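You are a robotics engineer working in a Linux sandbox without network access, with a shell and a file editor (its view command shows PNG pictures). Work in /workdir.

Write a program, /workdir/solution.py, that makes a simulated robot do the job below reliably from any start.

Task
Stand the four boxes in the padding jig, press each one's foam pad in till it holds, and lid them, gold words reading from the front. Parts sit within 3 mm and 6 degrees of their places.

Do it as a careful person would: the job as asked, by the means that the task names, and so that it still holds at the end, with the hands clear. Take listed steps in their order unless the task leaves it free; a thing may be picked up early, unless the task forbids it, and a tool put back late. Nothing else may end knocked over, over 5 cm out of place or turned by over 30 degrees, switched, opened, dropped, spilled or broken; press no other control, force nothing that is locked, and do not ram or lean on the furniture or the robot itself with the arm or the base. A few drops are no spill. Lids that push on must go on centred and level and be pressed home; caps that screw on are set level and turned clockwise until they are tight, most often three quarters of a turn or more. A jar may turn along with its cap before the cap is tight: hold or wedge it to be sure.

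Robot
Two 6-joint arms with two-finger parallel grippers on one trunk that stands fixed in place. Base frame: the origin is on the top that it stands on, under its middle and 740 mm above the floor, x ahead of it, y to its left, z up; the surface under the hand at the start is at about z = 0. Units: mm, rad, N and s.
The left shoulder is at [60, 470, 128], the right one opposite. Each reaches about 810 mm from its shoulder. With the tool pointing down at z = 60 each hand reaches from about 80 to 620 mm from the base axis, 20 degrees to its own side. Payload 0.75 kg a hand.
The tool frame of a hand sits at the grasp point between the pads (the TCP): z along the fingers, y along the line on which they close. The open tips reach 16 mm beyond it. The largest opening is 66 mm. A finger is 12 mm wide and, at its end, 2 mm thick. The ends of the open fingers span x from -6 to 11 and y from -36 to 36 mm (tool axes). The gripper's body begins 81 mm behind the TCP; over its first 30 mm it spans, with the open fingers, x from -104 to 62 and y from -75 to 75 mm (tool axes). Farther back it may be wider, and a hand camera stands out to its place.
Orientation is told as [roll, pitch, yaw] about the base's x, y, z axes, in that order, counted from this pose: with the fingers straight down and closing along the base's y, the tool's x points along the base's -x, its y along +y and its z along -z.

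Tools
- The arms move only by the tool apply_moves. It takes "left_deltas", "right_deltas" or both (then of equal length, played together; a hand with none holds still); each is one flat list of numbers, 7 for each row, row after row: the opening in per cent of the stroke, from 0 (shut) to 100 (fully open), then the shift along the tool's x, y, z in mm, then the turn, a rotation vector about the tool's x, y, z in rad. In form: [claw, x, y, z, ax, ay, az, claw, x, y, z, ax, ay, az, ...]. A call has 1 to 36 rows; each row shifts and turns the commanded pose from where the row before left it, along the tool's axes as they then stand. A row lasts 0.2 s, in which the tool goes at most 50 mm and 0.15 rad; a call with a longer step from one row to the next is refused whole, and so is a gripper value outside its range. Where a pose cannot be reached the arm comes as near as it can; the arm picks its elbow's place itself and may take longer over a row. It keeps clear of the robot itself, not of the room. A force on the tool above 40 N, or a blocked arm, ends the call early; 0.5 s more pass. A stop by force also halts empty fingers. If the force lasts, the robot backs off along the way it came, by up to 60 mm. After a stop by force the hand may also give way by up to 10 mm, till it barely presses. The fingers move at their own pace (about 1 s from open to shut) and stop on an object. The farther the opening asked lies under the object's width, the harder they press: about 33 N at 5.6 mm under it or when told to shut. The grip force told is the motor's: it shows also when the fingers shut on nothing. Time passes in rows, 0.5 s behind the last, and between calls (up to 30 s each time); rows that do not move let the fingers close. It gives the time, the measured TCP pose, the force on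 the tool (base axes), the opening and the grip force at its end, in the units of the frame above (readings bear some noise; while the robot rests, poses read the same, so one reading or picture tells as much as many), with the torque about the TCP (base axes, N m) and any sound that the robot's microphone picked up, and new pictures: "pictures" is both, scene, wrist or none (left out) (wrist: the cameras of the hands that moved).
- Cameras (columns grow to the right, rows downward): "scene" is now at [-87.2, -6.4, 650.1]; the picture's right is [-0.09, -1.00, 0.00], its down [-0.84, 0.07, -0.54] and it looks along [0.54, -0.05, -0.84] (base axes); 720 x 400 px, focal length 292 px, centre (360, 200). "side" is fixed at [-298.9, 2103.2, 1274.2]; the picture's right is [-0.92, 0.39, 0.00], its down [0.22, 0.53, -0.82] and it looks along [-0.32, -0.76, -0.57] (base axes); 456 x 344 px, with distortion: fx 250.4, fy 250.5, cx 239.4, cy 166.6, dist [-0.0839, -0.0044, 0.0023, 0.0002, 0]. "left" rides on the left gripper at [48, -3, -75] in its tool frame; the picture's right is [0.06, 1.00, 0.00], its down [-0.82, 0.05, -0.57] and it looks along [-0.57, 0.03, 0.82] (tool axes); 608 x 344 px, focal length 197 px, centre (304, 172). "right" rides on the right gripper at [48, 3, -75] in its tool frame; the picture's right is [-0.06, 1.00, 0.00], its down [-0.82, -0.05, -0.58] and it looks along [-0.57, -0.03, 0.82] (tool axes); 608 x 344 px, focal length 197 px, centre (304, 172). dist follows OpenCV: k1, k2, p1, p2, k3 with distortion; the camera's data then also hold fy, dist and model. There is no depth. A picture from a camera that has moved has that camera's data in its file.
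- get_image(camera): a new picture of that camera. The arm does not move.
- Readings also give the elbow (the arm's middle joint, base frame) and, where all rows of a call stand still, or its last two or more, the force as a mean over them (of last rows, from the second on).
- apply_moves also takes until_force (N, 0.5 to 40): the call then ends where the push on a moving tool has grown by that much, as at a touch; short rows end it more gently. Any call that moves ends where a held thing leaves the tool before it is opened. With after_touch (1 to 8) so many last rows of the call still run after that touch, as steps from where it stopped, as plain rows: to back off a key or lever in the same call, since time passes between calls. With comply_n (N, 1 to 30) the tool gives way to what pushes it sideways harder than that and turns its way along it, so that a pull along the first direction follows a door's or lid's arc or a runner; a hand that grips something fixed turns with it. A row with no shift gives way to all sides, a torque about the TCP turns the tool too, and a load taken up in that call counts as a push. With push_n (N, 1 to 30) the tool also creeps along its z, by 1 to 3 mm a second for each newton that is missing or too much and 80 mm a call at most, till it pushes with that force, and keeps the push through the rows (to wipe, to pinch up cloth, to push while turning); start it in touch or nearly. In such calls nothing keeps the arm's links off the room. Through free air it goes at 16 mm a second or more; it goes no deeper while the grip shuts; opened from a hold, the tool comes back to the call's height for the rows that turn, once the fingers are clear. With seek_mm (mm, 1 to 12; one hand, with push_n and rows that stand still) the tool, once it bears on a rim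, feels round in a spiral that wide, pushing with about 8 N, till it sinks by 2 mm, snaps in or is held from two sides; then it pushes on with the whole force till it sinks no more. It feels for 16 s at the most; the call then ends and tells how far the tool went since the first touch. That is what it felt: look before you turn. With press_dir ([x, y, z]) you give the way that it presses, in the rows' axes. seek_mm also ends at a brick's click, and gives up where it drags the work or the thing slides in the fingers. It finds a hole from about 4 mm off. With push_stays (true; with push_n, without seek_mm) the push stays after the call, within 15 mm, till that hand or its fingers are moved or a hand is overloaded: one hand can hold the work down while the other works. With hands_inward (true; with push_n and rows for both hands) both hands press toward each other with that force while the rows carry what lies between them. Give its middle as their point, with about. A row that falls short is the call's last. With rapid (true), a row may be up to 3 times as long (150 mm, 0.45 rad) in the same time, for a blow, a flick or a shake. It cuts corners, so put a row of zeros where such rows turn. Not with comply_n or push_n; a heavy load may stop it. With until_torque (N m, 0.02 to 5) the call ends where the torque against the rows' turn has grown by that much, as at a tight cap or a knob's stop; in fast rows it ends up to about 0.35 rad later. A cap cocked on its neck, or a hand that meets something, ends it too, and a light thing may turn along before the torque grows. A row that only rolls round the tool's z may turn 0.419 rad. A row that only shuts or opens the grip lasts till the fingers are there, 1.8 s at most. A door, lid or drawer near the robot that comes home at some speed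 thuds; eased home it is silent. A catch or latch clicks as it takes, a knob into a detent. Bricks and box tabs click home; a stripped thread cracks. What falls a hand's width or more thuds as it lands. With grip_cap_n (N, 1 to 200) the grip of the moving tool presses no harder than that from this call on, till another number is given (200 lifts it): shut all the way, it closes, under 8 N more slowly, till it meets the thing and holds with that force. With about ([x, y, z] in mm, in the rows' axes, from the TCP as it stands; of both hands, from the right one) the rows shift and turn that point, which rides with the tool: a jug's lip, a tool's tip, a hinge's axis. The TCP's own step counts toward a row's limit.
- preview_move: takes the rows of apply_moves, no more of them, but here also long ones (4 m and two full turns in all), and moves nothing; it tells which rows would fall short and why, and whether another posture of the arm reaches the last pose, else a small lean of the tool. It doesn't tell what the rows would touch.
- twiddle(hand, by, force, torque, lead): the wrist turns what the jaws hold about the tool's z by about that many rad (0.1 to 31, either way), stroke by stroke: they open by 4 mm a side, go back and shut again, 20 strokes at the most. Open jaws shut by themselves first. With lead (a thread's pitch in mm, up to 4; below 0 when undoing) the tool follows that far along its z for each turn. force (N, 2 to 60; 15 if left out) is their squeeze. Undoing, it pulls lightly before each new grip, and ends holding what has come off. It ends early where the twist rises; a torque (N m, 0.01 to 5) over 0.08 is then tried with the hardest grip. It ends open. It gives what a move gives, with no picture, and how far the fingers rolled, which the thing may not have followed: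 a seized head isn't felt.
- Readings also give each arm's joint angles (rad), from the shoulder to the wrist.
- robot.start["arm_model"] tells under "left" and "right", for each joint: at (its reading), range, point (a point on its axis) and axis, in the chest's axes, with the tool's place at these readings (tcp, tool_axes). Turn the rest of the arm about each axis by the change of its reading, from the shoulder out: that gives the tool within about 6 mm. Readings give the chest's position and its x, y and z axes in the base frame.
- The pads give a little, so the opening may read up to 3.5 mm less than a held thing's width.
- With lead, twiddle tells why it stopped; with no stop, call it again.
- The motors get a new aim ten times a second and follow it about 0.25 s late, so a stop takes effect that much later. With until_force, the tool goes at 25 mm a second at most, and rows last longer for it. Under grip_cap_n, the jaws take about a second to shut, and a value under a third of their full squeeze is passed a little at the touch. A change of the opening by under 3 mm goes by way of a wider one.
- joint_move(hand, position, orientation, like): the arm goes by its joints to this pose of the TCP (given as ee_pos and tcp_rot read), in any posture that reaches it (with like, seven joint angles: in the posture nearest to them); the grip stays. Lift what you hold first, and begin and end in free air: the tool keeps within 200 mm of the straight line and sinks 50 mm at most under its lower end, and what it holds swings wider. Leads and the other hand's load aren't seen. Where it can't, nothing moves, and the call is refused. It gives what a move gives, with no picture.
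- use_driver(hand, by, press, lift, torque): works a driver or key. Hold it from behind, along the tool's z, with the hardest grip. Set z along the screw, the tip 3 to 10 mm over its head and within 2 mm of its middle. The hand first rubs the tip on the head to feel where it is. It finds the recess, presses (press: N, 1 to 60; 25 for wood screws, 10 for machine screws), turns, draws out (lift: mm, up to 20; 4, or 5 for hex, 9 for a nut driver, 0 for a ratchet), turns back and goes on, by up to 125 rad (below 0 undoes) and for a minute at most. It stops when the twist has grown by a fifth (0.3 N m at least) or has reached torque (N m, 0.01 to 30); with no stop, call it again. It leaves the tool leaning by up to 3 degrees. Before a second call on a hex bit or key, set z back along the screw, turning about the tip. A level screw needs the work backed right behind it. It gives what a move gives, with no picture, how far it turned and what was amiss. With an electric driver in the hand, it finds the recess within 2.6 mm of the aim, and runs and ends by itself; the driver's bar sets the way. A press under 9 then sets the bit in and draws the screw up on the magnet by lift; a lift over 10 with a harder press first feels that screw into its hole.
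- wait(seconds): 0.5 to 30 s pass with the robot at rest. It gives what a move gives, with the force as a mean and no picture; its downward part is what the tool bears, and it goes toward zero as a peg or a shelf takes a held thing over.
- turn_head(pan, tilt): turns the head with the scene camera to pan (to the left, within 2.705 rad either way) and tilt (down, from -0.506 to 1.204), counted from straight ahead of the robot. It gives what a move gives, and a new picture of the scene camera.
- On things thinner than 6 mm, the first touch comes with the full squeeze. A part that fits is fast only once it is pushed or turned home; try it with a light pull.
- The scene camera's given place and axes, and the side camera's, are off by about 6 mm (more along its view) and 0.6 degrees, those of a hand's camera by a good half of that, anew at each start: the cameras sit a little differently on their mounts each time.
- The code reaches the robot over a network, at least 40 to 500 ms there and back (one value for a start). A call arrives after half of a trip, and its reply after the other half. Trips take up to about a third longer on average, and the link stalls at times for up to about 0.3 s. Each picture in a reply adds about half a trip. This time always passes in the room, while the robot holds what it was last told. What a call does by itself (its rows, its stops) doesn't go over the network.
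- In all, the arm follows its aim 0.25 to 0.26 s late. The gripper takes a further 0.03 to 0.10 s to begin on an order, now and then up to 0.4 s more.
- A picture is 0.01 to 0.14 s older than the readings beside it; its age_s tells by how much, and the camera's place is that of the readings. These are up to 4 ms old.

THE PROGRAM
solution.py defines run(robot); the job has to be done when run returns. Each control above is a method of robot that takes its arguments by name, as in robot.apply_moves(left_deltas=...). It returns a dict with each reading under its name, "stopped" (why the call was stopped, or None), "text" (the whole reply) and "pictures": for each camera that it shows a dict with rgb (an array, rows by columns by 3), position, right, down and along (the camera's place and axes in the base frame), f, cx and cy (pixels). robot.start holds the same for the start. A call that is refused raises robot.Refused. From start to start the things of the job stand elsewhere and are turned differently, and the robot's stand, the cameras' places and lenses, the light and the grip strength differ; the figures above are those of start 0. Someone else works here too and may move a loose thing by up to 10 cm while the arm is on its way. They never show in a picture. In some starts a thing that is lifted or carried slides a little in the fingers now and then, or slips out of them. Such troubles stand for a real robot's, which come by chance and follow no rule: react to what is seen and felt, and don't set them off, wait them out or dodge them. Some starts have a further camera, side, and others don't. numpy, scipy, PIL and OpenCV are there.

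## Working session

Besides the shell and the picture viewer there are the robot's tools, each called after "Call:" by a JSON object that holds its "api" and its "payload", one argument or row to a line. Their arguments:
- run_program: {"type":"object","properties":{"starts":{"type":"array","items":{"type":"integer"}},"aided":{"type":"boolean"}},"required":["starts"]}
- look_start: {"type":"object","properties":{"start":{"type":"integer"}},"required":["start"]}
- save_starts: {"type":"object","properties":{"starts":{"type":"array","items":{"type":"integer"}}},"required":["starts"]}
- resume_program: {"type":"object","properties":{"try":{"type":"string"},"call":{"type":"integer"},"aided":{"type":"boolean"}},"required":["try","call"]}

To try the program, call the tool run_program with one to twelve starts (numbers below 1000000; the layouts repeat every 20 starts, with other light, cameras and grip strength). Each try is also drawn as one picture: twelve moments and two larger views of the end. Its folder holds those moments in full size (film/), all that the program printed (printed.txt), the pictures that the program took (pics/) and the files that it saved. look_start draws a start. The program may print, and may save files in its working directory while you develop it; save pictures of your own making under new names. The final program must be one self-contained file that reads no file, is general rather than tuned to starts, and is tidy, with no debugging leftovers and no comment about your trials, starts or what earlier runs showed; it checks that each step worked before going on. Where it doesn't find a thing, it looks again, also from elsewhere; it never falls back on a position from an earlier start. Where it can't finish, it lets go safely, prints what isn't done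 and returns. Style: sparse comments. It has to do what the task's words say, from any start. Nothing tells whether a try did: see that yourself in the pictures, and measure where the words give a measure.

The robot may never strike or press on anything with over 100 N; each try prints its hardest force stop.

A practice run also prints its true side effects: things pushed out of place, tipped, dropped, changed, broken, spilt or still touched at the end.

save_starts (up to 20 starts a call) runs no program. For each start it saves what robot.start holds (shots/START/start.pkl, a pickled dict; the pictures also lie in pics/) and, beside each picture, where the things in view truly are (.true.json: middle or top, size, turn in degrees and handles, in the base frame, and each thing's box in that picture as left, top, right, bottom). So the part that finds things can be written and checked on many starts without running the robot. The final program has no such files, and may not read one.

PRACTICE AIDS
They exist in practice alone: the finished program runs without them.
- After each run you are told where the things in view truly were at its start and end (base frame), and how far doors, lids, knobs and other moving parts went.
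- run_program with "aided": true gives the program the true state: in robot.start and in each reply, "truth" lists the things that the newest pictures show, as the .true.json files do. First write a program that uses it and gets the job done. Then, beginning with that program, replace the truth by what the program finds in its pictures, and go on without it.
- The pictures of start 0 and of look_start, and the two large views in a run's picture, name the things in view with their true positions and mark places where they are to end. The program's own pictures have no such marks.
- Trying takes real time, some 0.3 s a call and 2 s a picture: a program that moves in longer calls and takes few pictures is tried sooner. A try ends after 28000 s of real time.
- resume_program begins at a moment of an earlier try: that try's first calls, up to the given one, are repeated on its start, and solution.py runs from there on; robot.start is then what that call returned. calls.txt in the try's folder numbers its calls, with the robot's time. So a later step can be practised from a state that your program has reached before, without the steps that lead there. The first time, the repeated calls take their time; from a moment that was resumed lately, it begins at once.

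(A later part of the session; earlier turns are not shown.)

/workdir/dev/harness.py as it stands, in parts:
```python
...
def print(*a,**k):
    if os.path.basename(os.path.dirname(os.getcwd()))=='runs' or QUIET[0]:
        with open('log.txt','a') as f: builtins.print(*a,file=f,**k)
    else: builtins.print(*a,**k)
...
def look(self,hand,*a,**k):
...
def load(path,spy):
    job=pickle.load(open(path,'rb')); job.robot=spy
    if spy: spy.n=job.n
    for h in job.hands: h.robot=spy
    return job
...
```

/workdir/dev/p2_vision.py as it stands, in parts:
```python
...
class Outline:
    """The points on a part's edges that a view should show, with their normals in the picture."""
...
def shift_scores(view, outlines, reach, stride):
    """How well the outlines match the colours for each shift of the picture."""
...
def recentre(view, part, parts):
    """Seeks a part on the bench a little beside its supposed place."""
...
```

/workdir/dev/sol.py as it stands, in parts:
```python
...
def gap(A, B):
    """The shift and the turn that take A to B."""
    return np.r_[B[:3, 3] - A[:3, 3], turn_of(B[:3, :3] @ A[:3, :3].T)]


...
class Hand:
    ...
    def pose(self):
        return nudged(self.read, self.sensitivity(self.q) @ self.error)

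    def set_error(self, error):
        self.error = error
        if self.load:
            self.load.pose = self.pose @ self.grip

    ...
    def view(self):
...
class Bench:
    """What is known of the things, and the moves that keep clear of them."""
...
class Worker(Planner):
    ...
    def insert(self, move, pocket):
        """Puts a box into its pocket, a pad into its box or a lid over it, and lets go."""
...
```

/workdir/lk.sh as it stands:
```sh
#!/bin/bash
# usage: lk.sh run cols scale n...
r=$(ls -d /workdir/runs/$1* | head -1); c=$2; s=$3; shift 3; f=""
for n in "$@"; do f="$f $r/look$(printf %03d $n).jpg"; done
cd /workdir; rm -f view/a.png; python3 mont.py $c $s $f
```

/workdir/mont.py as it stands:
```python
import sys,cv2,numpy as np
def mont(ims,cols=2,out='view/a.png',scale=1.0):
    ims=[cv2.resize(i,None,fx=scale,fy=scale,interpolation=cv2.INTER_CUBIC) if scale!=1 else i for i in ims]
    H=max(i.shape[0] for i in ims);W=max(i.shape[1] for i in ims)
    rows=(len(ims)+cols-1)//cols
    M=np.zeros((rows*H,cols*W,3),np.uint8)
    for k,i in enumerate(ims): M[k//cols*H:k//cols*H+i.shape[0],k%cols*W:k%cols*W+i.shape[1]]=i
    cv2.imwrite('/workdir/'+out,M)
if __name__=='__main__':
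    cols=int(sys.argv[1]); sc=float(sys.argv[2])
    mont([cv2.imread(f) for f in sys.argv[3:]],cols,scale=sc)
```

```bash
cd /workdir && cat dev/p4_find.py
```

```text
# ---------------------------------------------------------------- finding things

LINING_DEPTH = 12.0
BENCH = ((55, 600), (-530, 530))
ON_BENCH = np.array([1, 1, 0, 0, 0, 0.017])
ANY_WAY = np.array([1, 1, 1, 0.03, 0.03, 0.03])


def rests(style, kind):
    """The ways a part can lie: its tilt, and the yaw after which it looks the same."""
    flat = np.pi / 2 if style == 'ring' else np.pi
    ways = [(np.eye(3), flat)]
    if kind != 'pad':
        ways.append((turn(Y * np.pi), flat))
    ways.append((turn(Y * np.pi / 2), np.pi if kind == 'pad' else 2 * np.pi))
    if (style, kind) == ('earring', 'box'):
        ways.append((turn(X * np.pi / 2), 2 * np.pi))
    return ways


def lying(part, R, xy):
    return frame(R, (xy[0], xy[1], abs(R[2]) @ part.half))


def fill(view, points, origin, size, fine=3):
    image = np.zeros((size[1] * fine, size[0] * fine), np.uint8)
    uv = np.clip(((view.project(points) - origin) * fine - 0.5) * 8, -1e6, 1e6)
    cv2.fillConvexPoly(image, cv2.convexHull(uv.astype(np.int32)), 255, cv2.LINE_8, 3)
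    return image


def sketch(view, part, origin, size):
    """The part's silhouette in a window of the picture, and where in it its own colour shows."""
    whole = own = fill(view, part.corners(), origin, size)
    if part.kind == 'box' and carry(inv(part.pose), view.eye)[2] > part.half[2]:
        square = CORNERS[::2] * np.r_[part.half[:2] - WALL, 0]
        rim, lining = (fill(view, carry(part.pose, square + Z * (part.half[2] - depth)), origin, size)
                       for depth in (0, LINING_DEPTH))
        face = fill(view, part.corners()[CORNERS[:, 2] > 0], origin, size)
        own = np.where(face, 150, whole).astype(np.uint8) & ~(rim & lining)
    return [cv2.resize(m, tuple(size), interpolation=cv2.INTER_AREA).astype(np.float32) / 255 for m in (whole, own)]


def window(image, origin, size):
    shift = np.float32([[1, 0, -origin[0]], [0, 1, -origin[1]]])
    return cv2.warpAffine(image, shift, tuple(size), flags=cv2.INTER_NEAREST)


def box_round(uv, margin):
    origin = np.floor(uv.min(0) - margin).astype(int)
    return origin, (np.ceil(uv.max(0) + margin).astype(int) - origin).tolist()


def read_marks(view, part):
    """How well a lid's print, or a pad's slit or holes, fit for each way the part may be turned."""
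    x, y = np.meshgrid(np.arange(-21, 21.1, 0.5), np.arange(-21, 21.1, 0.5))
    if part.kind == 'lid':
        mark, shifts = (np.hypot(x, y - 10.5) < 5.5) | ((abs(x) < 15) & (abs(y + 6.5) < 3.5)), [0]
    elif part.style == 'ring':
        mark, shifts = (abs(x) < 13) & (abs(y) < 1.6), [0, -2, 2]
    else:
        mark, shifts = np.hypot(abs(x) - 11, abs(y) - 18) < 2, [0, -2, 2, -4, 4]
    scores = []
    for quarter, shift in product(range(0, 4, 1 if part.style == 'ring' else 2), shifts):
        pose = part.pose @ frame(turn(Z * quarter * np.pi / 2))
        uv = view.project(carry(pose, np.stack([x, y + shift, 0 * x + part.half[2]], -1)))
        shown = view.open_at(uv.reshape(-1, 2), 0).reshape(x.shape)
        if part.kind == 'lid':
            seen = sample(view.gold, uv)
        else:
            light = soften(sample(view.rgb, uv).mean(2))
            seen = 1 - light / cv2.morphologyEx(light + 1e-3, cv2.MORPH_CLOSE, np.ones((13, 13)))
        fits = (shown & mark).sum() > 0.4 * mark.sum()
        scores.append((np.corrcoef(seen[shown] + 1e-9 * x[shown], mark[shown])[0, 1] if fits else 0, pose))
    return max(scores, key=lambda s: s[0])


def shows_top(view, part):
    """Whether a level part lies the right way up; turns a lid or a pad as its marks tell."""
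    if part.kind == 'box':
        points = carry(part.pose, CORNERS[::2] * (9, 9, 0)) + Z * part.half[2]
        return sample(view.classes, view.project(points)[None])[..., RED].mean() < 0.4
    if part.upright:
        fit, part.pose = read_marks(view, part)
        print(f'marks {part} {fit:.2f}')  # dev
        return fit > 0.35
    return False


def soften(image):
    return cv2.GaussianBlur(image, (0, 0), 0.7)


def likeness(view, part, shown, usable):
    """How much of its colour in the picture the part explains, and how much it should."""
    origin, size = box_round(view.project(part.corners()), 4)
    whole, own = sketch(view, part, origin, size)
    own = soften(own)
    seen, usable = window(shown, origin, size), window(usable, origin, size)
    halo = cv2.dilate(whole, np.ones((5, 5))) * (1 - own) ** 2
    if own.sum() < 0.75 * whole.sum():
        own *= np.clip((usable * own * seen).sum() / ((usable * own ** 2).sum() + 1e-6), 0.7, 1.3)
    score = (usable * (own * (2 * seen - own) - 0.3 * halo * seen ** 2)).sum()
    if part.colour == RED:
        pixel = np.linalg.norm(part.p - view.eye) / view.f
        gold = (window(view.gold, origin, size) * cv2.erode(whole, np.ones((5, 5)))).sum() * pixel ** 2
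        if (gold > 30) != (part.kind == 'lid' and part.R[2, 2] > 0.9):
            score *= 0.6
    return score, (usable * own ** 2).sum() + 1e-6


def best_part(view, shown, usable, blob, kinds, others):
    """The part that best explains a blob of colour, or None."""
    uv = np.argwhere(blob)[:, ::-1] + 0.5
    middle = view.on_plane(uv.mean(0), 15)
    guesses = []
    for style, kind in kinds:
        part = Part(style, kind, np.eye(4))
        for tilt, period in rests(style, kind):
            tries = []
            for yaw in np.arange(0, period - 0.01, 10 * DEG):
                part.pose = lying(part, turn(Z * yaw) @ tilt, middle)
                origin, size = box_round(view.project(part.corners()), 3)
                whole, own = sketch(view, part, origin, size)
                own = soften(own)
                corner, span = box_round(uv, np.array(size) * 0.6)
                halo = cv2.dilate(whole, np.ones((5, 5))) * (1 - own) ** 2
                seen, use = window(shown, corner, span), window(usable, corner, span)
                score = (cv2.matchTemplate(seen * use, 2 * own - 0.3 * halo, cv2.TM_CCORR)
                         - cv2.matchTemplate(use, own ** 2, cv2.TM_CCORR))
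                _, top, _, place = cv2.minMaxLoc(score)
                xy = view.on_plane(view.project(part.p) + corner + place - origin, part.p[2])
                tries.append((top, style, kind, lying(part, part.R, xy)))
            guesses += sorted(tries, key=lambda g: -g[0])[:3 if period > 4 else 1]
    best, top = None, max(g[0] for g in guesses)
    for score, style, kind, pose in guesses:
        if score > max(0.6 * top, 0):
            part = Part(style, kind, pose)
            part.spread = np.array([6, 6, 0, 0, 0, 0.15])
            rough = likeness(view, part, shown, usable)
            fit_edges(view, others + [part], np.zeros(6), (3, 2), [part])
            score, area = likeness(view, part, shown, usable)
            if score < 0.9 * rough[0]:
                part.pose, (score, area) = pose, rough
            part.match = score / area
            part.score = score * (1 if part.R[2, 2] > 0.9 or kind == 'box' else 0.85)
            if best is None or part.score > best.score:
                best = part
    return best


def pixels(view):
    h, w = view.shape
    return np.stack(np.meshgrid(np.arange(w) + 0.5, np.arange(h) + 0.5), -1)


def bench_mask(view):
    p = view.on_plane(pixels(view), 10)
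    (x0, x1), (y0, y1) = BENCH
    return p, (p[..., 0] > x0) & (p[..., 0] < x1) & (p[..., 1] > y0) & (p[..., 1] < y1) & (view.blind == 0)


def blobs(mask):
    count, labels, stats, _ = cv2.connectedComponentsWithStats(mask.astype(np.uint8))
    return [labels == i for i in 1 + np.argsort(-stats[1:, cv2.CC_STAT_AREA])[:8]]


def find_jig(view):
    ground, bench = bench_mask(view)
    wood = ((view.classes[..., WOOD] > 0.5) & bench).astype(np.uint8)
    for blob in blobs(cv2.morphologyEx(wood, cv2.MORPH_OPEN, np.ones((3, 3)))):
        centre, sides, angle = cv2.minAreaRect(ground[blob][:, :2].astype(np.float32))
        if 165 < min(sides) and max(sides) < 235:
            jig = Part('', 'jig', np.eye(4))
            jig.pose = lying(jig, turn(Z * (wrap(angle * DEG, np.pi / 2) - np.pi / 2)), centre)
            jig.spread = np.array([10, 10, 0, 0, 0, 0.1])
            fit_edges(view, [jig], np.zeros(6), (5, 3, 2))
            if jig.found > 0.5:
                return jig
    return None


class Leaflet:
    """The sheet that leans behind the jig: a wedge, with x from its foot backward."""
    HALF_WIDTH, HEIGHT, DEPTH, LEAN = 210, 265, 195, 0.5

    def __init__(self, pose):
        self.pose = pose

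    def corners(self):
        return carry(self.pose, [(x, s * (self.HALF_WIDTH + 8), z) for s in (-1, 1) for x, z in
                                 ((-3, 0), (self.HEIGHT * self.LEAN, self.HEIGHT + 15), (self.DEPTH, 0))])

    def distance(self, points):
        x, y, z = carry(inv(self.pose), points).T
        return np.max([(z * self.LEAN - x) * 0.9, abs(y) - self.HALF_WIDTH, z - self.HEIGHT, x - self.DEPTH], 0)


def find_leaflet(view):
    """Looks for the pale sheet's outline."""
    light = soften(view.rgb.min(2))
    w, h, lean = Leaflet.HALF_WIDTH, Leaflet.HEIGHT, Leaflet.LEAN
    up = unit(np.array([lean, 0, 1]))
    rim = [(Y * y, up) for y in np.linspace(15 - w, w - 15, 16)]
    rim += [(np.array([z * lean, s * w, z]), -s * Y) for s in (-1, 1) for z in np.linspace(10, h - 10, 12)]
    points, inward = np.array(rim).transpose(1, 0, 2)
    places = np.stack(np.meshgrid(np.arange(380, 600, 4.0), np.arange(-300, 300, 5.0), [0]), -1).reshape(-1, 1, 3)
    best = 0.4, None
    for yaw in np.arange(-20, 20.1, 2) * DEG:
        R = turn(Z * yaw)
        inner, outer = (sample(light, view.project(places + (points + s * inward) @ R.T)) for s in (5, -7))
        score = np.clip((inner - outer) / 25, -1, 1).mean(1)
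        if score.max() > best[0]:
            best = score.max(), Leaflet(frame(R, places[score.argmax(), 0]))
    return best[1]


def find_parts(view, known, leaflet):
    """The boxes, lids and pads that lie on the bench in a view, besides the known ones."""
    ground, bench = bench_mask(view)
    h, w = view.shape
    r, g, b = cv2.split(view.rgb)
    red = ramp((r - g) / (r + g + 10), 0.03, 0.42) * ramp((g - b) / (abs(r - g) + 1), 0.8, 0.3)
    red = np.maximum(red, np.minimum(cv2.morphologyEx(red, cv2.MORPH_CLOSE, np.ones((7, 7))), 3 * view.gold))
    usable = (view.blind == 0).astype(np.float32)
    if leaflet:
        bench &= fill(view, leaflet.corners(), (0, 0), (w, h), 1) == 0
    for part in known:
        if part.kind != 'jig':
            usable *= 1 - sketch(view, part, (0, 0), (w, h))[0]
    found = []
    for shown, names in ((red, ('box', 'lid')), (view.classes[..., DARK], ('pad',))):
        kinds = [key for key in SIZES if key[1] in names]
        shown = soften(shown)
        left = (shown > 0.2) & bench
        while True:
            left &= cv2.erode(usable, np.ones((3, 3))) > 0.7
            blob = next(iter(blobs(left)), None)
            if blob is None or blob.sum() < 60:
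                break
            part = None
            if np.ptp(ground[blob], axis=0).max() < 280:
                part = best_part(view, shown, usable, blob, kinds, known + found)
            before = left.sum()
            if part and part.match > 0.55 and (part.colour == RED or part.found > 0.6):
                found.append(part)
                usable *= 1 - sketch(view, part, (0, 0), (w, h))[0]
                left &= usable > 0.7
            if left.sum() == before:
                left[blob] = False
    return found


def cast(part, R, p, eye, rays):
    """For each of some poses and each ray: how far off the ray meets the part, and which colour it meets."""
    half = part.half.astype(np.float32)[:, None, None]
    o = np.einsum('kji,kj->ik', R, eye - p).astype(np.float32)[..., None]
    d = R.transpose(2, 0, 1).astype(np.float32) @ rays.T.astype(np.float32) + np.float32(1e-9)
    middle, extent = -o / d, half / abs(d)
    near, far = (middle - extent).max(0), (middle + extent).min(0)
    x, y, z = o + near * d
    hollow = np.zeros(near.shape, bool)
    for centre, opening in part.hollows:
        hollow |= (abs(x - centre[0]) < opening[0]) & (abs(y - centre[1]) < opening[1]) & (z * centre[2] > 0)
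    lining = hollow & (o[2] + far * d[2] < half[2] - LINING_DEPTH) & (part.kind == 'box')
    return np.where((near < far) & (near > 0), np.where(hollow, far, near), np.inf), np.where(lining, GREY, part.colour)


class Surplus:
    """How much better each colour fits the pixels of a view than what the known things would show."""

    def __init__(self, view, known, leaflet):
        self.view, self.rays = view, unit(view.rays(pixels(view)))
        self.depth, colour = np.full(view.shape, 2000.0), np.full(view.shape, GREY)
        for part in known:
            near = cv2.dilate(fill(view, part.corners(), (0, 0), view.shape[::-1], 1), np.ones((3, 3))) > 0
            depth, shown = cast(part, part.R[None], part.p[None], view.eye, self.rays[near])
            colour[near] = np.where(depth[0] < self.depth[near], shown[0], colour[near])
            self.depth[near] = np.minimum(depth[0], self.depth[near])
        seen = view.classes.copy()
        red = cv2.morphologyEx(seen[..., RED], cv2.MORPH_CLOSE, np.ones((15, 15)))
        gold = np.minimum(red, seen[..., WOOD]) * (cv2.blur(seen[..., RED], (25, 25)) > 0.55)
        seen += gold[..., None] * (1, -1, 0)
        seen = np.dstack([seen, 1 - seen.sum(2)])
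        ground, usable = bench_mask(view)
        if leaflet:
            usable &= carry(inv(leaflet.pose), ground)[..., 0] < 0
        self.gain = (seen - np.take_along_axis(seen, colour[..., None], 2)) * usable[..., None]

    def near(self, points, colour, radius=10):
        """The mean gain of a colour round each of some points."""
        scale = self.view.f / np.linalg.norm(points.mean(0) - self.view.eye)
        image = cv2.GaussianBlur(self.gain[..., colour].astype(np.float32), (0, 0), radius * scale)
        uv = self.view.project(points)
        return sample(image, uv[None])[0] * self.view.open_at(uv, 0)

    def rater(self, part, place):
        """A function that tells which area (mm2) poses of a part near a place would explain."""
        way = place - self.view.eye
        scale = self.view.f / np.linalg.norm(way)
        stride = max(1, int(4 * scale))
        rays, gain, depth = (a[::stride, ::stride] for a in (self.rays, self.gain, self.depth))
        use = (np.linalg.norm(np.cross(rays, way), axis=2) < np.linalg.norm(part.half) + 25) & gain.any(2)
        rays, depth = rays[use], depth[use]
        gain = gain[use] * (rays @ self.view.pose[:3, 2:3]) ** 3 * (stride / scale) ** 2

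        def rate(R, p):
            near, colour = cast(part, R, p, self.view.eye, rays)
            return ((near < depth) * np.where(colour == GREY, gain[:, GREY], gain[:, part.colour])).sum(1)

        return rate


def find_stray(key, surpluses, known, place):
    """Looks for a part in any attitude near a place, in views from several sides."""
    part, random = Part(*key, np.eye(4)), np.random.default_rng(0)
    grid = np.array(list(product(range(-120, 121, 8), range(-120, 121, 8), range(10, 75, 8)))) + place * (1, 1, 0)
    place = grid[sum(surplus.near(grid, part.colour) for surplus in surpluses).argmax()]
    raters = [surplus.rater(part, place) for surplus in surpluses]

    def rate(R, p):
        sunk = (abs(R[:, 2]) @ part.half - p[:, 2]).clip(0)
        return np.concatenate([sum(rater(R[i:i + 100], p[i:i + 100]) for rater in raters)
                               for i in range(0, len(p), 100)]) - 40 * sunk

    flips = Rotation.create_group('O').as_matrix()
    R, p = Rotation.random(3000, random).as_matrix(), place + random.normal(0, 9, (3000, 3))
    for i, size in enumerate(np.geomspace(5, 0.5, 18)):
        best = np.argsort(-rate(R, p))[:int(6 + 60 * 0.8 ** i)]
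        steps = random.normal(0, size, (len(best), 30, 6)) * (np.arange(30) > 0)[:, None]
        tries = Rotation.from_rotvec(steps[..., 3:].reshape(-1, 3) / 25).as_matrix() @ np.repeat(R[best], 30, 0)
        tries[1::6] = tries[1::6] @ random.choice(flips, len(tries) // 6)
        places = (p[best, None] + steps[..., :3]).reshape(-1, 3)
        fittest = rate(tries, places).reshape(-1, 30).argmax(1) + 30 * np.arange(len(best))
        R, p = tries[fittest], places[fittest]
    best = rate(R, p).argmax()
    flip = turn(Y * np.pi * (part.kind != 'box' and R[best, 2, 2] < 0))
    part.pose, part.spread, part.astray = frame(R[best] @ flip, p[best]), ANY_WAY, True
    found = shown = 0
    for surplus in surpluses * 2:
        fit_edges(surplus.view, known + [part], np.zeros(6), (4, 2.5), [part])
        found, shown = found + part.found * part.shown, shown + part.shown
    part.score = rate(part.R[None], part.p[None])[0] / len(surpluses)
    part.found = found / max(shown, 1)
    return part
```

```bash
cd /workdir && ./lk.sh 032_start61 2 0.7 16 21 26 28; grep -n "look#" runs/032_start61/log.txt | sed -n '/#8[0-9]\|#10[0-9]/p' | sed 's/ \+/ /g' | cut -c1-220
```

```text
89: look#84 r at [92.58 67.24 88.05] d [2.5 0.1 3.8] [ 0.27 1.11 -0.56] | jig:1.00/47 rpad:1.00/49 rbox:0.51/100
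93: look#89 r at [ 233.45 -159.48 163.4 ] d [-9.15 3.62 3.7 ] [ 1.69 -0.5 2.58] | jig:0.99/75 rlid:1.00/57 epad:1.00/45 rlid:1.00/94 rpad:1.00/36 rpad:0.77/34 rbox:0.62/57
112: look#103 r at [ 340.63 -141.65 146.24] d [ 3.24 2.59 -1.27] [-0.15 -0.29 -0.58] | jig:0.76/135 ebox:0.57/27 epad:1.00/19 rpad:1.00/13 rpad:0.98/27 rbox:0.78/71
116: look#104 r at [84.34 68.58 88.68] d [-3.01 1.53 0.77] [ 0.35 -0.13 0.66] | jig:1.00/46 rpad:1.00/48 rbox:0.91/103
117: look#106 l at [81.06 68.76 89.29] d [-3.63 0.81 -0.55] [ 0.59 -0.62 0.36] | jig:1.00/46 rpad:1.00/41 rbox:0.84/105
118: look#108 l at [86.19 67.41 58.15] d [ 0.65 0.45 -1.21] [-0.14 -0.12 0.01] | jig:1.00/27 rpad:1.00/53 rbox:0.85/114
```

View /workdir/view/a.png

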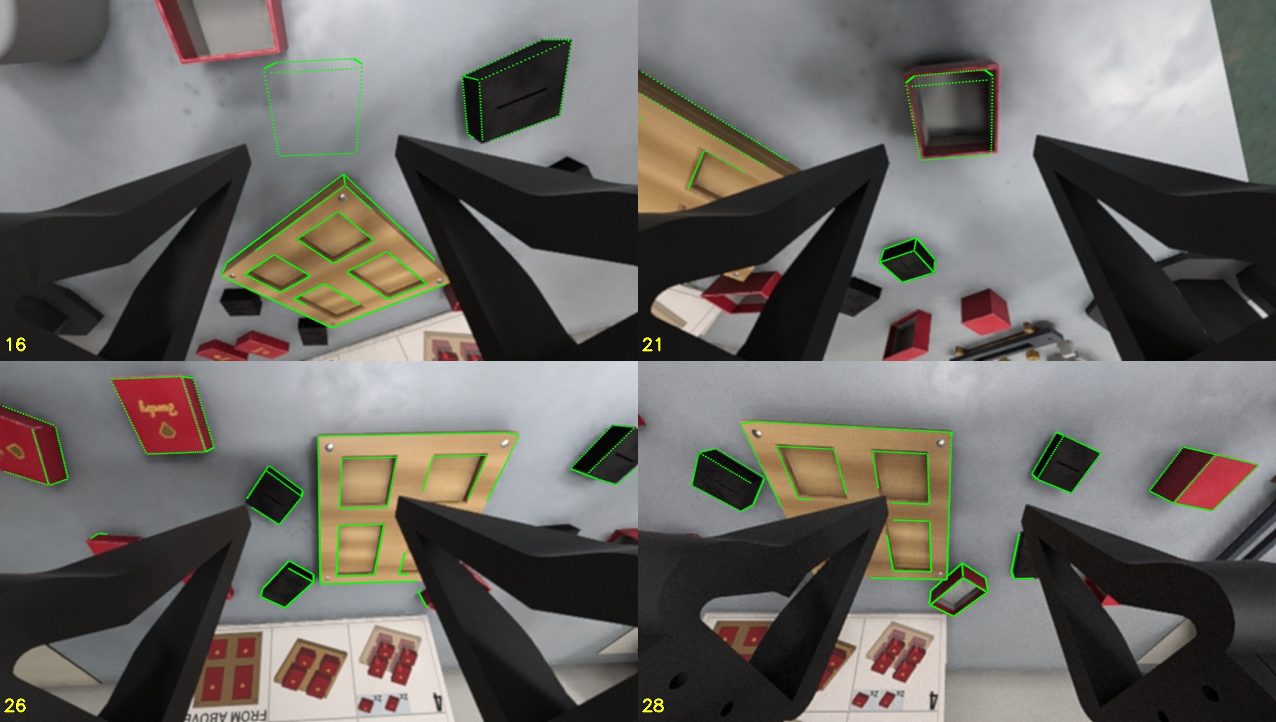

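```bash
cd /workdir && sed -n '/^class Outline/,$p' dev/p2_vision.py; cat dev/t26.py
```

```text
class Outline:
    """The points on a part's edges that a view should show, with their normals in the picture."""

    def __init__(self, view, part, others):
        e = part.edges
        points = carry(part.pose, e[:, :3])
        tangent, f1, f2 = (e[:, i:i + 3] @ part.R.T for i in (3, 6, 9))
        to_eye = unit(view.eye - points)
        c1, c2 = (f1 * to_eye).sum(1), (f2 * to_eye).sum(1)
        pocket = e[:, 12] > 0
        crease = (c1 > 0) & (c2 > 0) & ~pocket
        uv = view.project(points)
        keep = ((c1 > 0) | (c2 > 0)) & view.open_at(uv) & ((points - view.eye) @ view.pose[:3, 2] > 20)
        scale = view.f / np.linalg.norm(view.eye - points, axis=1)
        keep &= ~crease | (np.minimum(c1, c2) * part.size.min() * scale > 5)
        if part.mouth:
            on_rim = (e[:, 2] * part.mouth > part.half[2] - 0.1)
            keep &= ~(crease & on_rim)
        if pocket.any():
            keep &= ~pocket | (scale > 0.6)
        along = view.project(points + tangent) - uv
        normal = unit(along + 1e-9)[:, ::-1] * (1, -1)
        inward = view.project(points - np.where(((c1 > c2) | pocket)[:, None], f2, f1)) - uv
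        normal *= np.where((inward * normal).sum(1) > 0, -1, 1)[:, None]
        index = np.flatnonzero(keep)
        for other in [part] + [o for o in others if o is not part]:
            if len(index) and not (other.kind == 'jig' and (other is part or part.held)):
                near_points = points[index] + to_eye[index] * (0.3 if other is part else 2.5)
                hidden = other.hides(view.eye, near_points, -0.1 if other is part else 1.2)
                if other is not part and other.colour == part.colour:
                    beyond = view.eye + 2000 * view.rays(uv[index] + 1.5 * normal[index])
                    hidden |= other.hides(view.eye, beyond, 1.0) & ~crease[index]
                index = index[~hidden]
        self.part, self.local, self.uv, self.normal = part, e[index, :3], uv[index], normal[index]
        self.pocket, self.crease = pocket[index], crease[index]
        self.weight = np.minimum(1, np.linalg.norm(along[index], axis=1) * 2 / 3)
        # A face that is seen at a grazing angle mirrors the room and loses its colour.
        self.plain = self.weight * ~self.crease * ~self.pocket * ramp(np.maximum(c1, c2)[index], 0.05, 0.3)
        self.along = unit(along[index] + 1e-9)
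        self.faint = False

    def search(self, view, reach):
        """For each point the nearest fitting edge along the normal: its offset and its quality.

        Also notes the edges that confirm the pose though they are too faint to guide it.
        """
        k = np.arange(-reach - 4, reach + 4.01, 0.5)
        line = self.uv[:, None] + k[None, :, None] * self.normal[:, None]
        rgb = sum(sample(view.rgb, line + s * self.along[:, None]) for s in (-1, 0, 1)) / 3
        classes = sample(view.classes, line)
        own = classes[..., self.part.colour]
        n = len(k)

        def at(a, px):
            return a[:, 8 + int(2 * px):n - 8 + int(2 * px)]

        light = rgb.sum(2) + 20
        step = at(light, -1) / at(light, 1) - 1
        if not self.part.held:
            shadow = (self.part.colour == DARK) & (step[:, n // 2 - 8] < -0.24)
            self.faint = (own[:, n // 2 - 3] > 0.7) & (shadow | (own[:, n // 2 + 3] < 0.3))
        both = at(own, -2) * at(own, 2)
        contrast = np.linalg.norm(at(rgb, -1.5) - at(rgb, 1.5), axis=2)
        fit = np.maximum(at(own, -1), at(own, -2)) * (1 - at(own, 2)) * ramp(contrast, 10, 30)
        if self.part.colour == WOOD:
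            fit = fit * (1 - at(classes[..., RED], 2)) * (1 - at(classes[..., DARK], 2))
        even = ramp(abs(at(light, -1.5) / at(light, -4) - 1), 0.2, 0.06)
        fit = np.where(self.pocket[:, None], both * ramp(step, 0.03, 0.16) * even, fit)
        fit = np.where(self.crease[:, None], both * ramp(abs(step), 0.06, 0.3), fit)
        slope = np.linalg.norm(at(rgb, -0.5) - at(rgb, 0.5), axis=2)
        offsets = k[8:-8]
        merit = fit * np.sqrt(slope) * np.exp(-0.5 * (offsets / reach) ** 2)
        best = merit.argmax(1)
        row = np.arange(len(best))
        window = best[:, None] + 8 + np.arange(-4, 5)
        profile = rgb[row[:, None], window]
        change = (np.diff(profile, axis=1) * (profile[:, -2] - profile[:, 1])[:, None]).sum(2)
        change = np.maximum(change - 0.25 * change.max(1, keepdims=True), 0) + 1e-9
        fine = change @ np.arange(-1.75, 1.8, 0.5) / change.sum(1)
        quality = fit[row, best] * np.where(self.crease, 0.3, np.where(self.pocket, 0.6, 1))
        return offsets[best] + fine, quality


def shift_scores(view, outlines, reach, stride):
    """How well the outlines match the colours for each shift of the picture."""
    steps = np.arange(-reach, reach + 0.1, stride)
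    shifts = np.stack(np.meshgrid(steps, steps), -1).reshape(-1, 2)
    score = np.zeros(len(shifts))
    for o in outlines:
        use = np.flatnonzero(~o.pocket & ~o.crease)[::2]
        if len(use):
            mask = np.ascontiguousarray(view.classes[..., o.part.colour]) * (view.blind == 0)
            uv, n = o.uv[use, None] + shifts, max(1.5, stride) * o.normal[use, None]
            score += o.weight[use] @ np.maximum(sample(mask, uv - n) - sample(mask, uv + n), -0.3)
    return shifts, score


def aim_view(view, parts, reach):
    """Turns the view till the standing parts roughly lie on their colours."""
    start, best = view.pose, (-np.inf, view.pose)
    for yaw in (0, -2.5 * DEG, 2.5 * DEG):
        view.move(nudged(start, np.r_[0, 0, 0, 0, 0, yaw]), parts)
        shifts, score = shift_scores(view, [Outline(view, p, parts) for p in parts if not p.held], reach, 2)
        score *= 1 - 0.15 * (shifts ** 2).sum(1) / reach ** 2 - abs(yaw)
        du, dv = shifts[score.argmax()] / view.f / 1.15
        if score.max() > best[0]:
            best = score.max(), view.pose @ frame(turn([dv, -du, 0]))
    view.move(best[1], parts)


def recentre(view, part, parts):
    """Seeks a part on the bench a little beside its supposed place."""
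    start, found = part.pose, part.found
    shifts, score = shift_scores(view, [Outline(view, part, parts)], 80, 2)
    part.pose = frame(part.R, view.on_plane(view.project(part.p) + shifts[score.argmax()], part.p[2]))
    part.spread = 8 * ON_BENCH
    fit_edges(view, parts, np.zeros(6), (12, 8, 5, 3, 2), [part])
    if part.found < max(found + 0.05, 0.75):
        stayed = np.linalg.norm(part.p - start[:3, 3]) < 2.5
        part.pose, part.found = start, found if stayed or found > 0.7 else 0.0


def lean(view, part, parts):
    """How far a part that should be level appears to be tilted."""
    level, part.spread = part.pose, 3 * ANY_WAY
    fit_edges(view, parts, np.zeros(6), (6, 4, 3, 2, 2), [part])
    tilt, part.pose = np.arccos(min(part.R[2, 2], 1)), level
    return tilt


def fit_edges(view, parts, spread, reaches=(6, 4, 2.5, 2), only=None):
    """Fits the view's pose (within spread) and those of the parts (within theirs) to the edges.

    Leaves in each part how much of its outline was looked for, and the share that was found.
    """
    used = parts if only is None else only
    prior = np.concatenate([spread] + [p.spread for p in used])
    free = prior > 0
    moved = np.zeros(len(prior))
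    for reach in reaches:
        found = []
        for i, part in enumerate(used):
            o = Outline(view, part, parts)
            part.shown, part.found = 0.0, 0.0
            if len(o.uv) > 3:
                offset, quality = o.search(view, reach)
                found.append((i, o, o.uv + offset[:, None] * o.normal, quality))
        for _ in range(3):
            H = np.diag(1 / np.maximum(prior, 1e-6) ** 2)
            g = -H @ moved
            for i, o, target, quality in found:
                part = o.part
                points = carry(part.pose, o.local)
                c = (points - view.eye) @ view.pose[:3, :3]
                miss = ((target - view.project(points)) * o.normal).sum(1)
                a = np.c_[o.normal, -(o.normal * c[:, :2]).sum(1) / c[:, 2]] * view.f / c[:, 2:]
                a = a @ view.pose[:3, :3].T
                J = np.c_[-a, -np.cross(points - view.eye, a), a @ part.basis,
                          np.cross(points - part.p, a) @ part.basis]
                J[:, :6] *= not part.held
                w = o.weight * quality / (1 + (miss / (0.3 * reach)) ** 2) ** 2
                where = np.r_[0:6, 6 * i + 6:6 * i + 12]
                H[np.ix_(where, where)] += (J.T * w) @ J
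                g[where] += (J.T * w) @ miss
                part.shown = o.plain.sum()
                part.found = o.plain @ ((abs(miss) < 1.2) & (quality > 0.3) | o.faint) / max(part.shown, 1e-6)
            step = np.zeros(len(prior))
            step[free] = np.linalg.solve(H[np.ix_(free, free)], g[free])
            moved += step
            for i, part in enumerate(used):
                part.pose = nudged(part.pose, (step[6 * i + 6:6 * i + 12].reshape(2, 3) @ part.basis.T).ravel())
            view.move(nudged(view.pose, step[:6]), parts)


import sys,glob,re; sys.path.insert(0,'/workdir/dev')
from harness import *
import harness
sol.Bench.look=harness._look
for a in sys.argv[1:]:
    f,kind=a.split(':'); job=load(f,None)
    hand=[h for h in job.hands if h.picture is not None and not h.parked][0]
    p=min([q for q in job.loose if q.kind==kind],key=lambda q:np.linalg.norm(q.p-hand.pose[:3,3])); p0=p.pose
    try: job.sight(hand,p); print(f[-22:],p,'ok',shows_top(LAST['view'],p),round(p.found,2),gap(p0,p.pose))
    except Trouble as t: print(f[-22:],t)
```

```bash
cd /workdir && cat dev/p5_hand.py
```

```text
# ---------------------------------------------------------------- hands

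STROKE = 66.0
TIP = 16.0
# Joint travel that ends each approach, so that friction always holds the arm back the same way.
RUN_UP = np.array([30, 45, 40, 30, -30, 45]) / 1000
BACKLASH = np.array([4, 15, 12, 0, 7, 0]) / 1000
ERROR_WEIGHTS = np.array([0.008, 0.01, 0.01, 0.025, 0.025, 0.04, 6, 6, 2.5]) ** 2
# A finger's outline: x, the distance outward from its pad, z.
FINGER = np.array([(-1.5, -0.3, 16.5), (10, -0.3, 16.5), (10, 2.2, 16.5), (17.3, 17.8, -25), (26, 22.5, -44.5),
                   (23, 23.5, -57), (-3, -0.3, 8), (-19.3, 4, -40), (-26, 5.5, -58)])
# The rail, the camera, the bracket opposite to it, the fingers' roots and the wrist.
BODY = np.vstack([list(product(*ranges)) for ranges in (
    ((-35, 0, 35), range(-75, 76, 25), (-81, -112)), ((48, 63), (-14, 14), (-73, -100)),
    ((-60, -85, -106), (-26, 0, 26), (-98, -148)), ((-27, 27), (-58, -35, 35, 58), (-55,)),
    ((-35, 35), (-35, 35), (-160, -220)))])


class Trouble(Exception):
    """A step didn't go as planned; part is the one whose place is in doubt."""

    def __init__(self, text, part=None):
        super().__init__(text)
        self.part = part


def finger_points(opening, back=(0, 4, 8, 14, 22, 32, 45, 60)):
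    return np.array([(x, s * (opening / 2 + y), TIP - b) for s in (-1, 1) for b in back
                     for y in (0, 2 + 0.43 * min(b, 50)) for x in np.linspace(-3 - 0.3 * b, 11 + 0.2 * b, 4)])


HAND = np.vstack([BODY, finger_points(STROKE)])


def rising(tool):
    """The steepest way up along which the fingers clear what lies between them."""
    return unit(Z - tool[:3, 1] * tool[2, 1])


def downward(yaw, tilt=0.0):
    """Fingers down; a positive tilt lowers the camera's side."""
    return turn(Z * yaw) @ DOWN @ turn(-Y * tilt)


class Hand:
    """An arm. Poses are true ones, in the bench's frame, but for `read` and `command`."""

    def __init__(self, robot, side):
        self.robot, self.side = robot, side
        start = robot.start
        self.chain = Chain(start['arm_model'][side], frame(np.array(start['chest axes']).T, start['chest position']))
        self.shoulder = carry(self.chain.chest, self.chain.points[1])
        self.camera = None
        self.error = self.trusted = np.zeros(9)
        self.lag = np.zeros(6)
        self.visited, self.visits = np.zeros(3), 0
        self.opening = STROKE
        self.load, self.grip, self.seen_from = None, np.eye(4), None
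        self.parked = self.synced = False
        self.heard = ''
        self.note(start)
        self.command = self.read

    def note(self, reply):
        side = self.side
        R = Rotation.from_euler('xyz', reply[side + '_tcp_rot']).as_matrix()
        self.read = frame(R @ DOWN, reply[side + '_ee_pos'])
        self.q = np.array(reply[side + '_joint angles'])[JOINTS]
        self.width = reply[side + '_gripper_width']
        self.picture = (reply.get('pictures') or {}).get(side)
        self.heard += reply.get('heard') or ''
        self.reply = reply
        self.set_error(self.error)

    def sensitivity(self, q):
        return np.c_[self.chain.forward(q)[1], np.eye(6, 3)]

    @property
    def pose(self):
        return nudged(self.read, self.sensitivity(self.q) @ self.error)

    def set_error(self, error):
        self.error = error
        if self.load:
            self.load.pose = self.pose @ self.grip

    def learn(self, pose):
        """Explains a seen pose of the tool by the least change of joint offsets."""
        H = self.sensitivity(self.q)
        miss = gap(self.read, pose) - H @ self.error
        self.set_error(self.error + ERROR_WEIGHTS * (H.T @ np.linalg.solve((H * ERROR_WEIGHTS) @ H.T, miss)))
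        self.seen_from = pose

    def solve(self, goal):
        q = np.array([0, 0.1, 1.3, 0, 1.6, 0])
        wrist = goal[:3, 3] - 200 * goal[:3, 2] - self.shoulder
        q[0] = np.arctan2(wrist[1], wrist[0]) * self.chain.axes[0, 2]
        T, J, _ = self.chain.forward(q)
        twist = T[:3, :3].T @ goal[:3, :3]
        q[5] = np.arctan2(twist[1, 0] - twist[0, 1], twist[0, 0] + twist[1, 1]) * (J[3:, 5] @ T[:3, 2])
        return self.chain.inverse(goal, q)

    def ease(self, goal):
        """How comfortably the arm reaches a pose; below 0 it doesn't."""
        order = self.order_for(goal)
        q, error = self.solve(order)
        slack = np.minimum(q - self.chain.limits[:, 0], self.chain.limits[:, 1] - q) - 0.17
        room = min(self.own_room(order), self.own_room(self.chain.forward(q - RUN_UP)[0]))
        return -1 if error > 0.5 else min(slack.min(), q[2] - 0.36, q[4] - 0.3, (room - 2) / 60)

    def own_room(self, order):
        """How far a commanded pose keeps from the mast and from the arm's own foot."""
        points = carry(order, HAND)
        foot = np.interp(points[:, 2], (70, 96, 205, 230), (124, 106, 106, 0))
        return min((np.linalg.norm(points[:, :2] - self.shoulder[:2], axis=1) - foot).min(),
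                   np.linalg.norm(points[:, :2], axis=1).min() - 35)

    def order_for(self, goal):
        q = self.solve(goal)[0]
        H = self.sensitivity(q)
        q = q - np.clip(np.linalg.lstsq(H[:, :6], H @ self.error, rcond=None)[0], -0.25, 0.25)
        return nudged(goal, -self.sensitivity(q) @ (self.error + np.r_[self.lag, 0, 0, 0]))

    def route(self, a, b):
        """Poses on a straight line, the tool turning the way that its joints allow."""
        qa, qb = self.solve(a)[0], self.solve(b)[0]
        middle = self.chain.forward((qa + qb) / 2)[0]
        span = max(np.linalg.norm(gap(a, b)[:3]) / 40, 2 * np.linalg.norm(gap(a, middle)[3:]) / 0.13)
        count = int(span + 2.5)
        pace = np.minimum(np.minimum(np.arange(count) + 1, count - np.arange(count)), 2)
        poses = []
        for t in np.cumsum(pace)[:-1] / pace.sum():
            R = self.chain.forward(qa + t * (qb - qa))[0][:3, :3]
            poses.append(frame(R, a[:3, 3] + t * (b[:3, 3] - a[:3, 3])))
        return poses + [b]

    def play(self, orders, **options):
        """Moves through commanded poses. Tells whether the arm went all the way."""
        rows = []
        for order in orders:
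            step = gap(self.command, order)
            count = int(max(np.linalg.norm(step[:3]) / 48, np.linalg.norm(step[3:]) / 0.145)) + 1
            for _ in range(count):
                new = nudged(self.command, step / count)
                d = inv(self.command) @ new
                rows.append(([100 * self.opening / STROKE, *d[:3, 3], *turn_of(d[:3, :3])], new))
                self.command = new
        self.parked = False
        pictures = options.pop('pictures', 'none')
        for i in range(0, len(rows), 36):
            deltas = [float(v) for row, _ in rows[i:i + 36] for v in row]
            last = i + 36 >= len(rows)
            self.note(self.robot.apply_moves(**{self.side + '_deltas': deltas}, **options,
                                             pictures=pictures if last else 'none'))
            short = any('out of reach' in key for key in self.reply)
            if short or self.reply['stopped'] or 'push_n' in options:
                self.command = self.read
                self.synced = False
            if self.load and ('left the tool' in (self.reply['stopped'] or '') or not self.holds()):
                raise Trouble(f'the {self.load} slipped out of the fingers', self.let_go())
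            if short or self.reply['stopped']:
                return False
        return True

    def holds(self):
        return abs(self.width + 1 - abs(self.grip[1, :3]) @ self.load.size) < 4

    def take(self, part, grip):
        self.load, self.grip = part, grip
        part.held, part.astray, part.slack = True, False, 2.0
        if not self.holds():
            raise Trouble(f'the fingers did not close on the {part}', self.let_go())

    def let_go(self):
        part, self.load = self.load, None
        part.held, part.slack = False, 2.0
        return part

    def shift(self, d, rows=1, **options):
        return self.play([shifted(self.command, np.multiply(d, (i + 1) / rows)) for i in range(rows)], **options)

    def lift(self, height, **options):
        """Goes straight up, after taking up the play of the joints that turn back."""
        J = self.chain.forward(self.q)[1]
        travel = np.linalg.solve(J, np.r_[0, 0, height, 0, 0, 0])
        start = nudged(self.command, J @ (-np.sign(RUN_UP) * BACKLASH * (travel * np.sign(RUN_UP) < -0.005)))
        return self.play([shifted(start, Z * height * t) for t in (0, 0.2, 0.55, 1)], **options)

    def jump(self, order):
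        """Goes to a commanded pose by the joints, which also makes the command known again."""
        like = np.insert(self.solve(order)[0], 2, 0)
        angles = Rotation.from_matrix(order[:3, :3] @ DOWN).as_euler('xyz')
        with suppress(self.robot.Refused):
            self.note(self.robot.joint_move(hand=self.side, position=order[:3, 3].tolist(),
                                            orientation=angles.tolist(), like=like.tolist()))
            self.command, self.synced = order, True

    def draw_in(self):
        """Raises the arm from the shoulder and folds it, which it can do from any posture."""
        folded = np.array([self.q[0], 0.1, 1.3, 0, 1.74, self.q[5]])
        for q in (0.8 * self.q + 0.2 * folded - np.array([0, 0.15, 0, 0, 0, 0]), folded):
            self.jump(self.chain.forward(q)[0])
        self.lag = np.zeros(6)

    def approach(self, goal, via=(), **options):
        """Comes down on a pose, and learns how far the joints trail."""
        if not self.synced:
            self.jump(self.command)
        order = self.order_for(goal)
        above = self.chain.forward(self.solve(order)[0] - RUN_UP)[0]
        above = nudged(order, gap(self.chain.forward(self.solve(order)[0])[0], above))
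        orders, at = [], self.command
        for stop in [self.order_for(pose) for pose in via] + [above]:
            orders += self.route(at, stop)
            at = stop
        orders += [nudged(above, gap(above, order) * t) for t in (0, 0.25, 0.5, 0.75, 1, 1)]
        if not self.play(orders, **options):
            raise Trouble(f'the {self.side} arm was held up')
        lag = np.linalg.solve(self.chain.forward(self.q)[1], gap(order, self.read))
        self.visits = self.visits + 1 if np.linalg.norm(goal[:3, 3] - self.visited) < 45 else 1
        self.visited = goal[:3, 3]
        if abs(lag).max() < 0.06:
            self.lag += max(0.9 / self.visits, 0.3) * (lag - self.lag)
        else:
            self.synced = False

    def set_opening(self, opening, force=200, **options):
        self.opening = float(np.clip(opening, 0, STROKE))
        self.play([self.command], grip_cap_n=force, **options)

    def fresh_picture(self):
        if self.picture is None:
            self.play([self.command], pictures='wrist')
        return self.picture

    def calibrate(self):
        """Finds the camera's place on the hand from the edges of the open fingers."""
        view = View(self.fresh_picture())
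        view.classes[..., DARK] = ramp(view.rgb.max(2), 105, 70) * (1 - view.classes[..., :DARK].sum(2))
        given, best = view.pose, 0.6
        for guess in np.vstack([np.zeros(3), 4 * np.eye(3), -4 * np.eye(3)]):
            fingers = Fingers(self.read, STROKE)
            view.pose = shifted(given, guess)
            fit_edges(view, [fingers], np.array([3, 3, 3, 0.006, 0.006, 0.006]), (12, 8, 5, 3, 2))
            if fingers.found > best:
                best, self.camera = fingers.found, inv(self.read) @ view.pose
            if best > 0.88:
                break
        return best > 0.8

    def view(self):
        view = View(self.fresh_picture())
        pose = self.pose
        view.pose = pose @ self.camera
        h, w = view.shape
        for s in (-1, 1):
            uv = view.project(carry(pose, (FINGER + Y * self.width / 2) * (1, s, 1)))
            base = np.vstack([uv[[4, -1]], (w * (0.5 + s), uv[4, 1]), (w * (0.5 + s), 2 * h)])
            for outline in (uv, base):
                cv2.fillConvexPoly(view.blind, cv2.convexHull(outline.round().astype(np.int32)), 1)
        view.blind = cv2.dilate(view.blind, np.ones((7, 7)))
        return view
```

```bash
cd /workdir && cat > dev/t32.py <<'E'
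import sys,glob,re; sys.path.insert(0,'/workdir/dev')
from harness import *
import harness
sol.Bench.look=harness._look
for a in sys.argv[1:]:
    f,kind=a.split(':'); job=load(f,None)
    hand=[h for h in job.hands if h.picture is not None and not h.parked][0]
    p=min([q for q in job.loose if q.kind==kind],key=lambda q:np.linalg.norm(q.p-hand.pose[:3,3])); p0=p.pose
    print(f[-22:],p,'slack',p.slack,p.p, 'moved', gap(hand.seen_from,hand.pose))
    h0=hand.pose; e0=hand.error; sf=hand.seen_from
    v=job.look(hand); print(' look',gap(h0,hand.pose),p.found,gap(p0,p.pose),[(str(q),round(q.found,2),round(q.shown)) for q in job.things if q.shown>5])
    # alternative: recentre in the unregistered view, then look
    hand.set_error(e0); hand.seen_from=sf; p.pose=p0; p.found=0
    v=hand.view(); 
    shifts, score = shift_scores(v, [Outline(v, p, job.things)], 80, 2); print(' shift',shifts[score.argmax()],score.max())
    recentre(v,p,job.things); print(' recentre',p.found,gap(p0,p.pose))
    v=job.look(hand); print(' look',gap(h0,hand.pose),p.found,gap(p0,p.pose),[(str(q),round(q.found,2),round(q.shown)) for q in job.things if q.shown>5])
E
python3 dev/t32.py runs/032_start61/look021.pkl:box runs/032_start61/look084.pkl:box runs/032_start61/look104.pkl:box; sed -n '/^class Part/,/^class Fingers/p' dev/p2_vision.py | head -60
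```

```text
32_start61/look021.pkl ring box slack 3.0 [89.7  67.97 17.  ] moved [-138.51  522.64 -171.99    0.      0.02    0.88]
 look [-0.53  0.43  9.01 -0.    0.04 -0.01] 0.5126937880254774 [0. 0. 0. 0. 0. 0.] [('jig', np.float64(1.0), 48), ('ring pad', np.float64(1.0), 48), ('ring box', np.float64(0.51), 98)]
 shift [-2. -6.] 26.370899237237193
 recentre 0.95984082537523 [-2.44 -4.07  0.    0.    0.    0.02]
 look [-2.4   0.05  0.58  0.01 -0.01  0.  ] 0.9437671455943165 [-4.43 -3.46  0.    0.    0.    0.02] [('jig', np.float64(1.0), 47), ('ring pad', np.float64(1.0), 48), ('ring box', np.float64(0.94), 102)]
32_start61/look084.pkl ring box slack 3.0 [87.   66.82 17.  ] moved [-138.57  516.4  -174.33   -0.01    0.01    0.89]
 look [ 2.5   0.1   3.8   0.    0.02 -0.01] 0.5071795767251892 [0. 0. 0. 0. 0. 0.] [('jig', np.float64(1.0), 47), ('ring pad', np.float64(1.0), 49), ('ring box', np.float64(0.51), 100)]
 shift [ 8. -6.] 30.802006981130077
 recentre 0.0 [0. 0. 0. 0. 0. 0.]
 look [ 3.33  1.69  3.8   0.01  0.02 -0.  ] 0.5076451167234798 [0. 0. 0. 0. 0. 0.] [('jig', np.float64(1.0), 47), ('ring pad', np.float64(1.0), 49), ('ring box', np.float64(0.51), 101)]
32_start61/look104.pkl ring box slack 3.0 [87.41 66.44 17.  ] moved [-253.28  208.7   -58.33   -0.36    0.05   -1.09]
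 look [-3.01  1.53  0.77  0.01 -0.    0.01] 0.9136411782996472 [-2.34 -1.09  0.    0.    0.   -0.01] [('jig', np.float64(1.0), 46), ('ring pad', np.float64(1.0), 48), ('ring box', np.float64(0.91), 103)]
 shift [-4. -2.] 37.939817849801884
 recentre 0.9196349080213099 [ 0.39 -3.24  0.    0.    0.   -0.02]
 look [-0.29 -0.9   0.67  0.01  0.    0.  ] 0.9124058905078851 [ 0.18 -3.25  0.    0.    0.   -0.02] [('jig', np.float64(1.0), 46), ('ring pad', np.float64(1.0), 48), ('ring box', np.float64(0.91), 104)]
class Part:
    def __init__(self, style, kind, pose):
        self.style, self.kind, self.key, self.pose = style, kind, (style, kind), pose
        self.size = np.array(SIZES[self.key], float)
        self.half = h = self.size / 2
        self.colour = {'pad': DARK, 'jig': WOOD}.get(kind, RED)
        self.mouth = {'box': 1, 'lid': -1}.get(kind, 0)
        self.spread, self.basis = np.zeros(6), np.eye(3)
        self.held = self.astray = False
        self.shown = self.found = self.known = 0.0
        self.slack, self.checked = 3.0, False
        rows = []
        for i in range(3):
            e, f, g = np.roll(np.eye(3), -i, 0)
            for s in (-1, 1):
                for t in (-1, 1):
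                    mid = (s * f + t * g) * h
                    rows.append(edge_points(mid - e * h, mid + e * h, s * f, t * g))
        self.solids, self.hollows = [(np.zeros(3), h)], []
        if self.mouth:
            self.hollows = [(self.mouth * Z * h, h[:2] - WALL)]
            self.solids = [(n * (h - WALL / 2), h + abs(n) * (WALL / 2 - h))
                           for n in (X, -X, Y, -Y, -self.mouth * Z)]
        if kind == 'jig':
            self.hollows = [(np.array([x, y, h[2]]), np.add(SIZES[name, 'box'][:2], POCKET_PLAY) / 2)
                            for name, x, y in POCKETS]
        for centre, opening in self.hollows:
            rows += rim_points(centre, opening, Z * np.sign(centre[2]), kind == 'jig')
        self.edges = np.vstack(rows)

    def __str__(self):
        return f'{self.style} {self.kind}'.strip()

    @property
    def p(self):
        return self.pose[:3, 3]

    @property
    def R(self):
        return self.pose[:3, :3]

    @property
    def upright(self):
        return self.R[2, 2] > 0.8

    @property
    def up(self):
        """The normal of the face that lies on top."""
        k = np.argmax(abs(self.R[2]))
        return self.R[:, k] * np.sign(self.R[2, k])

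    def corners(self):
        return carry(self.pose, CORNERS * self.half)

    def distance(self, points):
        d = abs(carry(inv(self.pose), points)) - self.half
        return np.linalg.norm(np.maximum(d, 0), axis=1) + np.minimum(d.max(1), 0)

    def hides(self, eye, points, grow):
        back = inv(self.pose)
```

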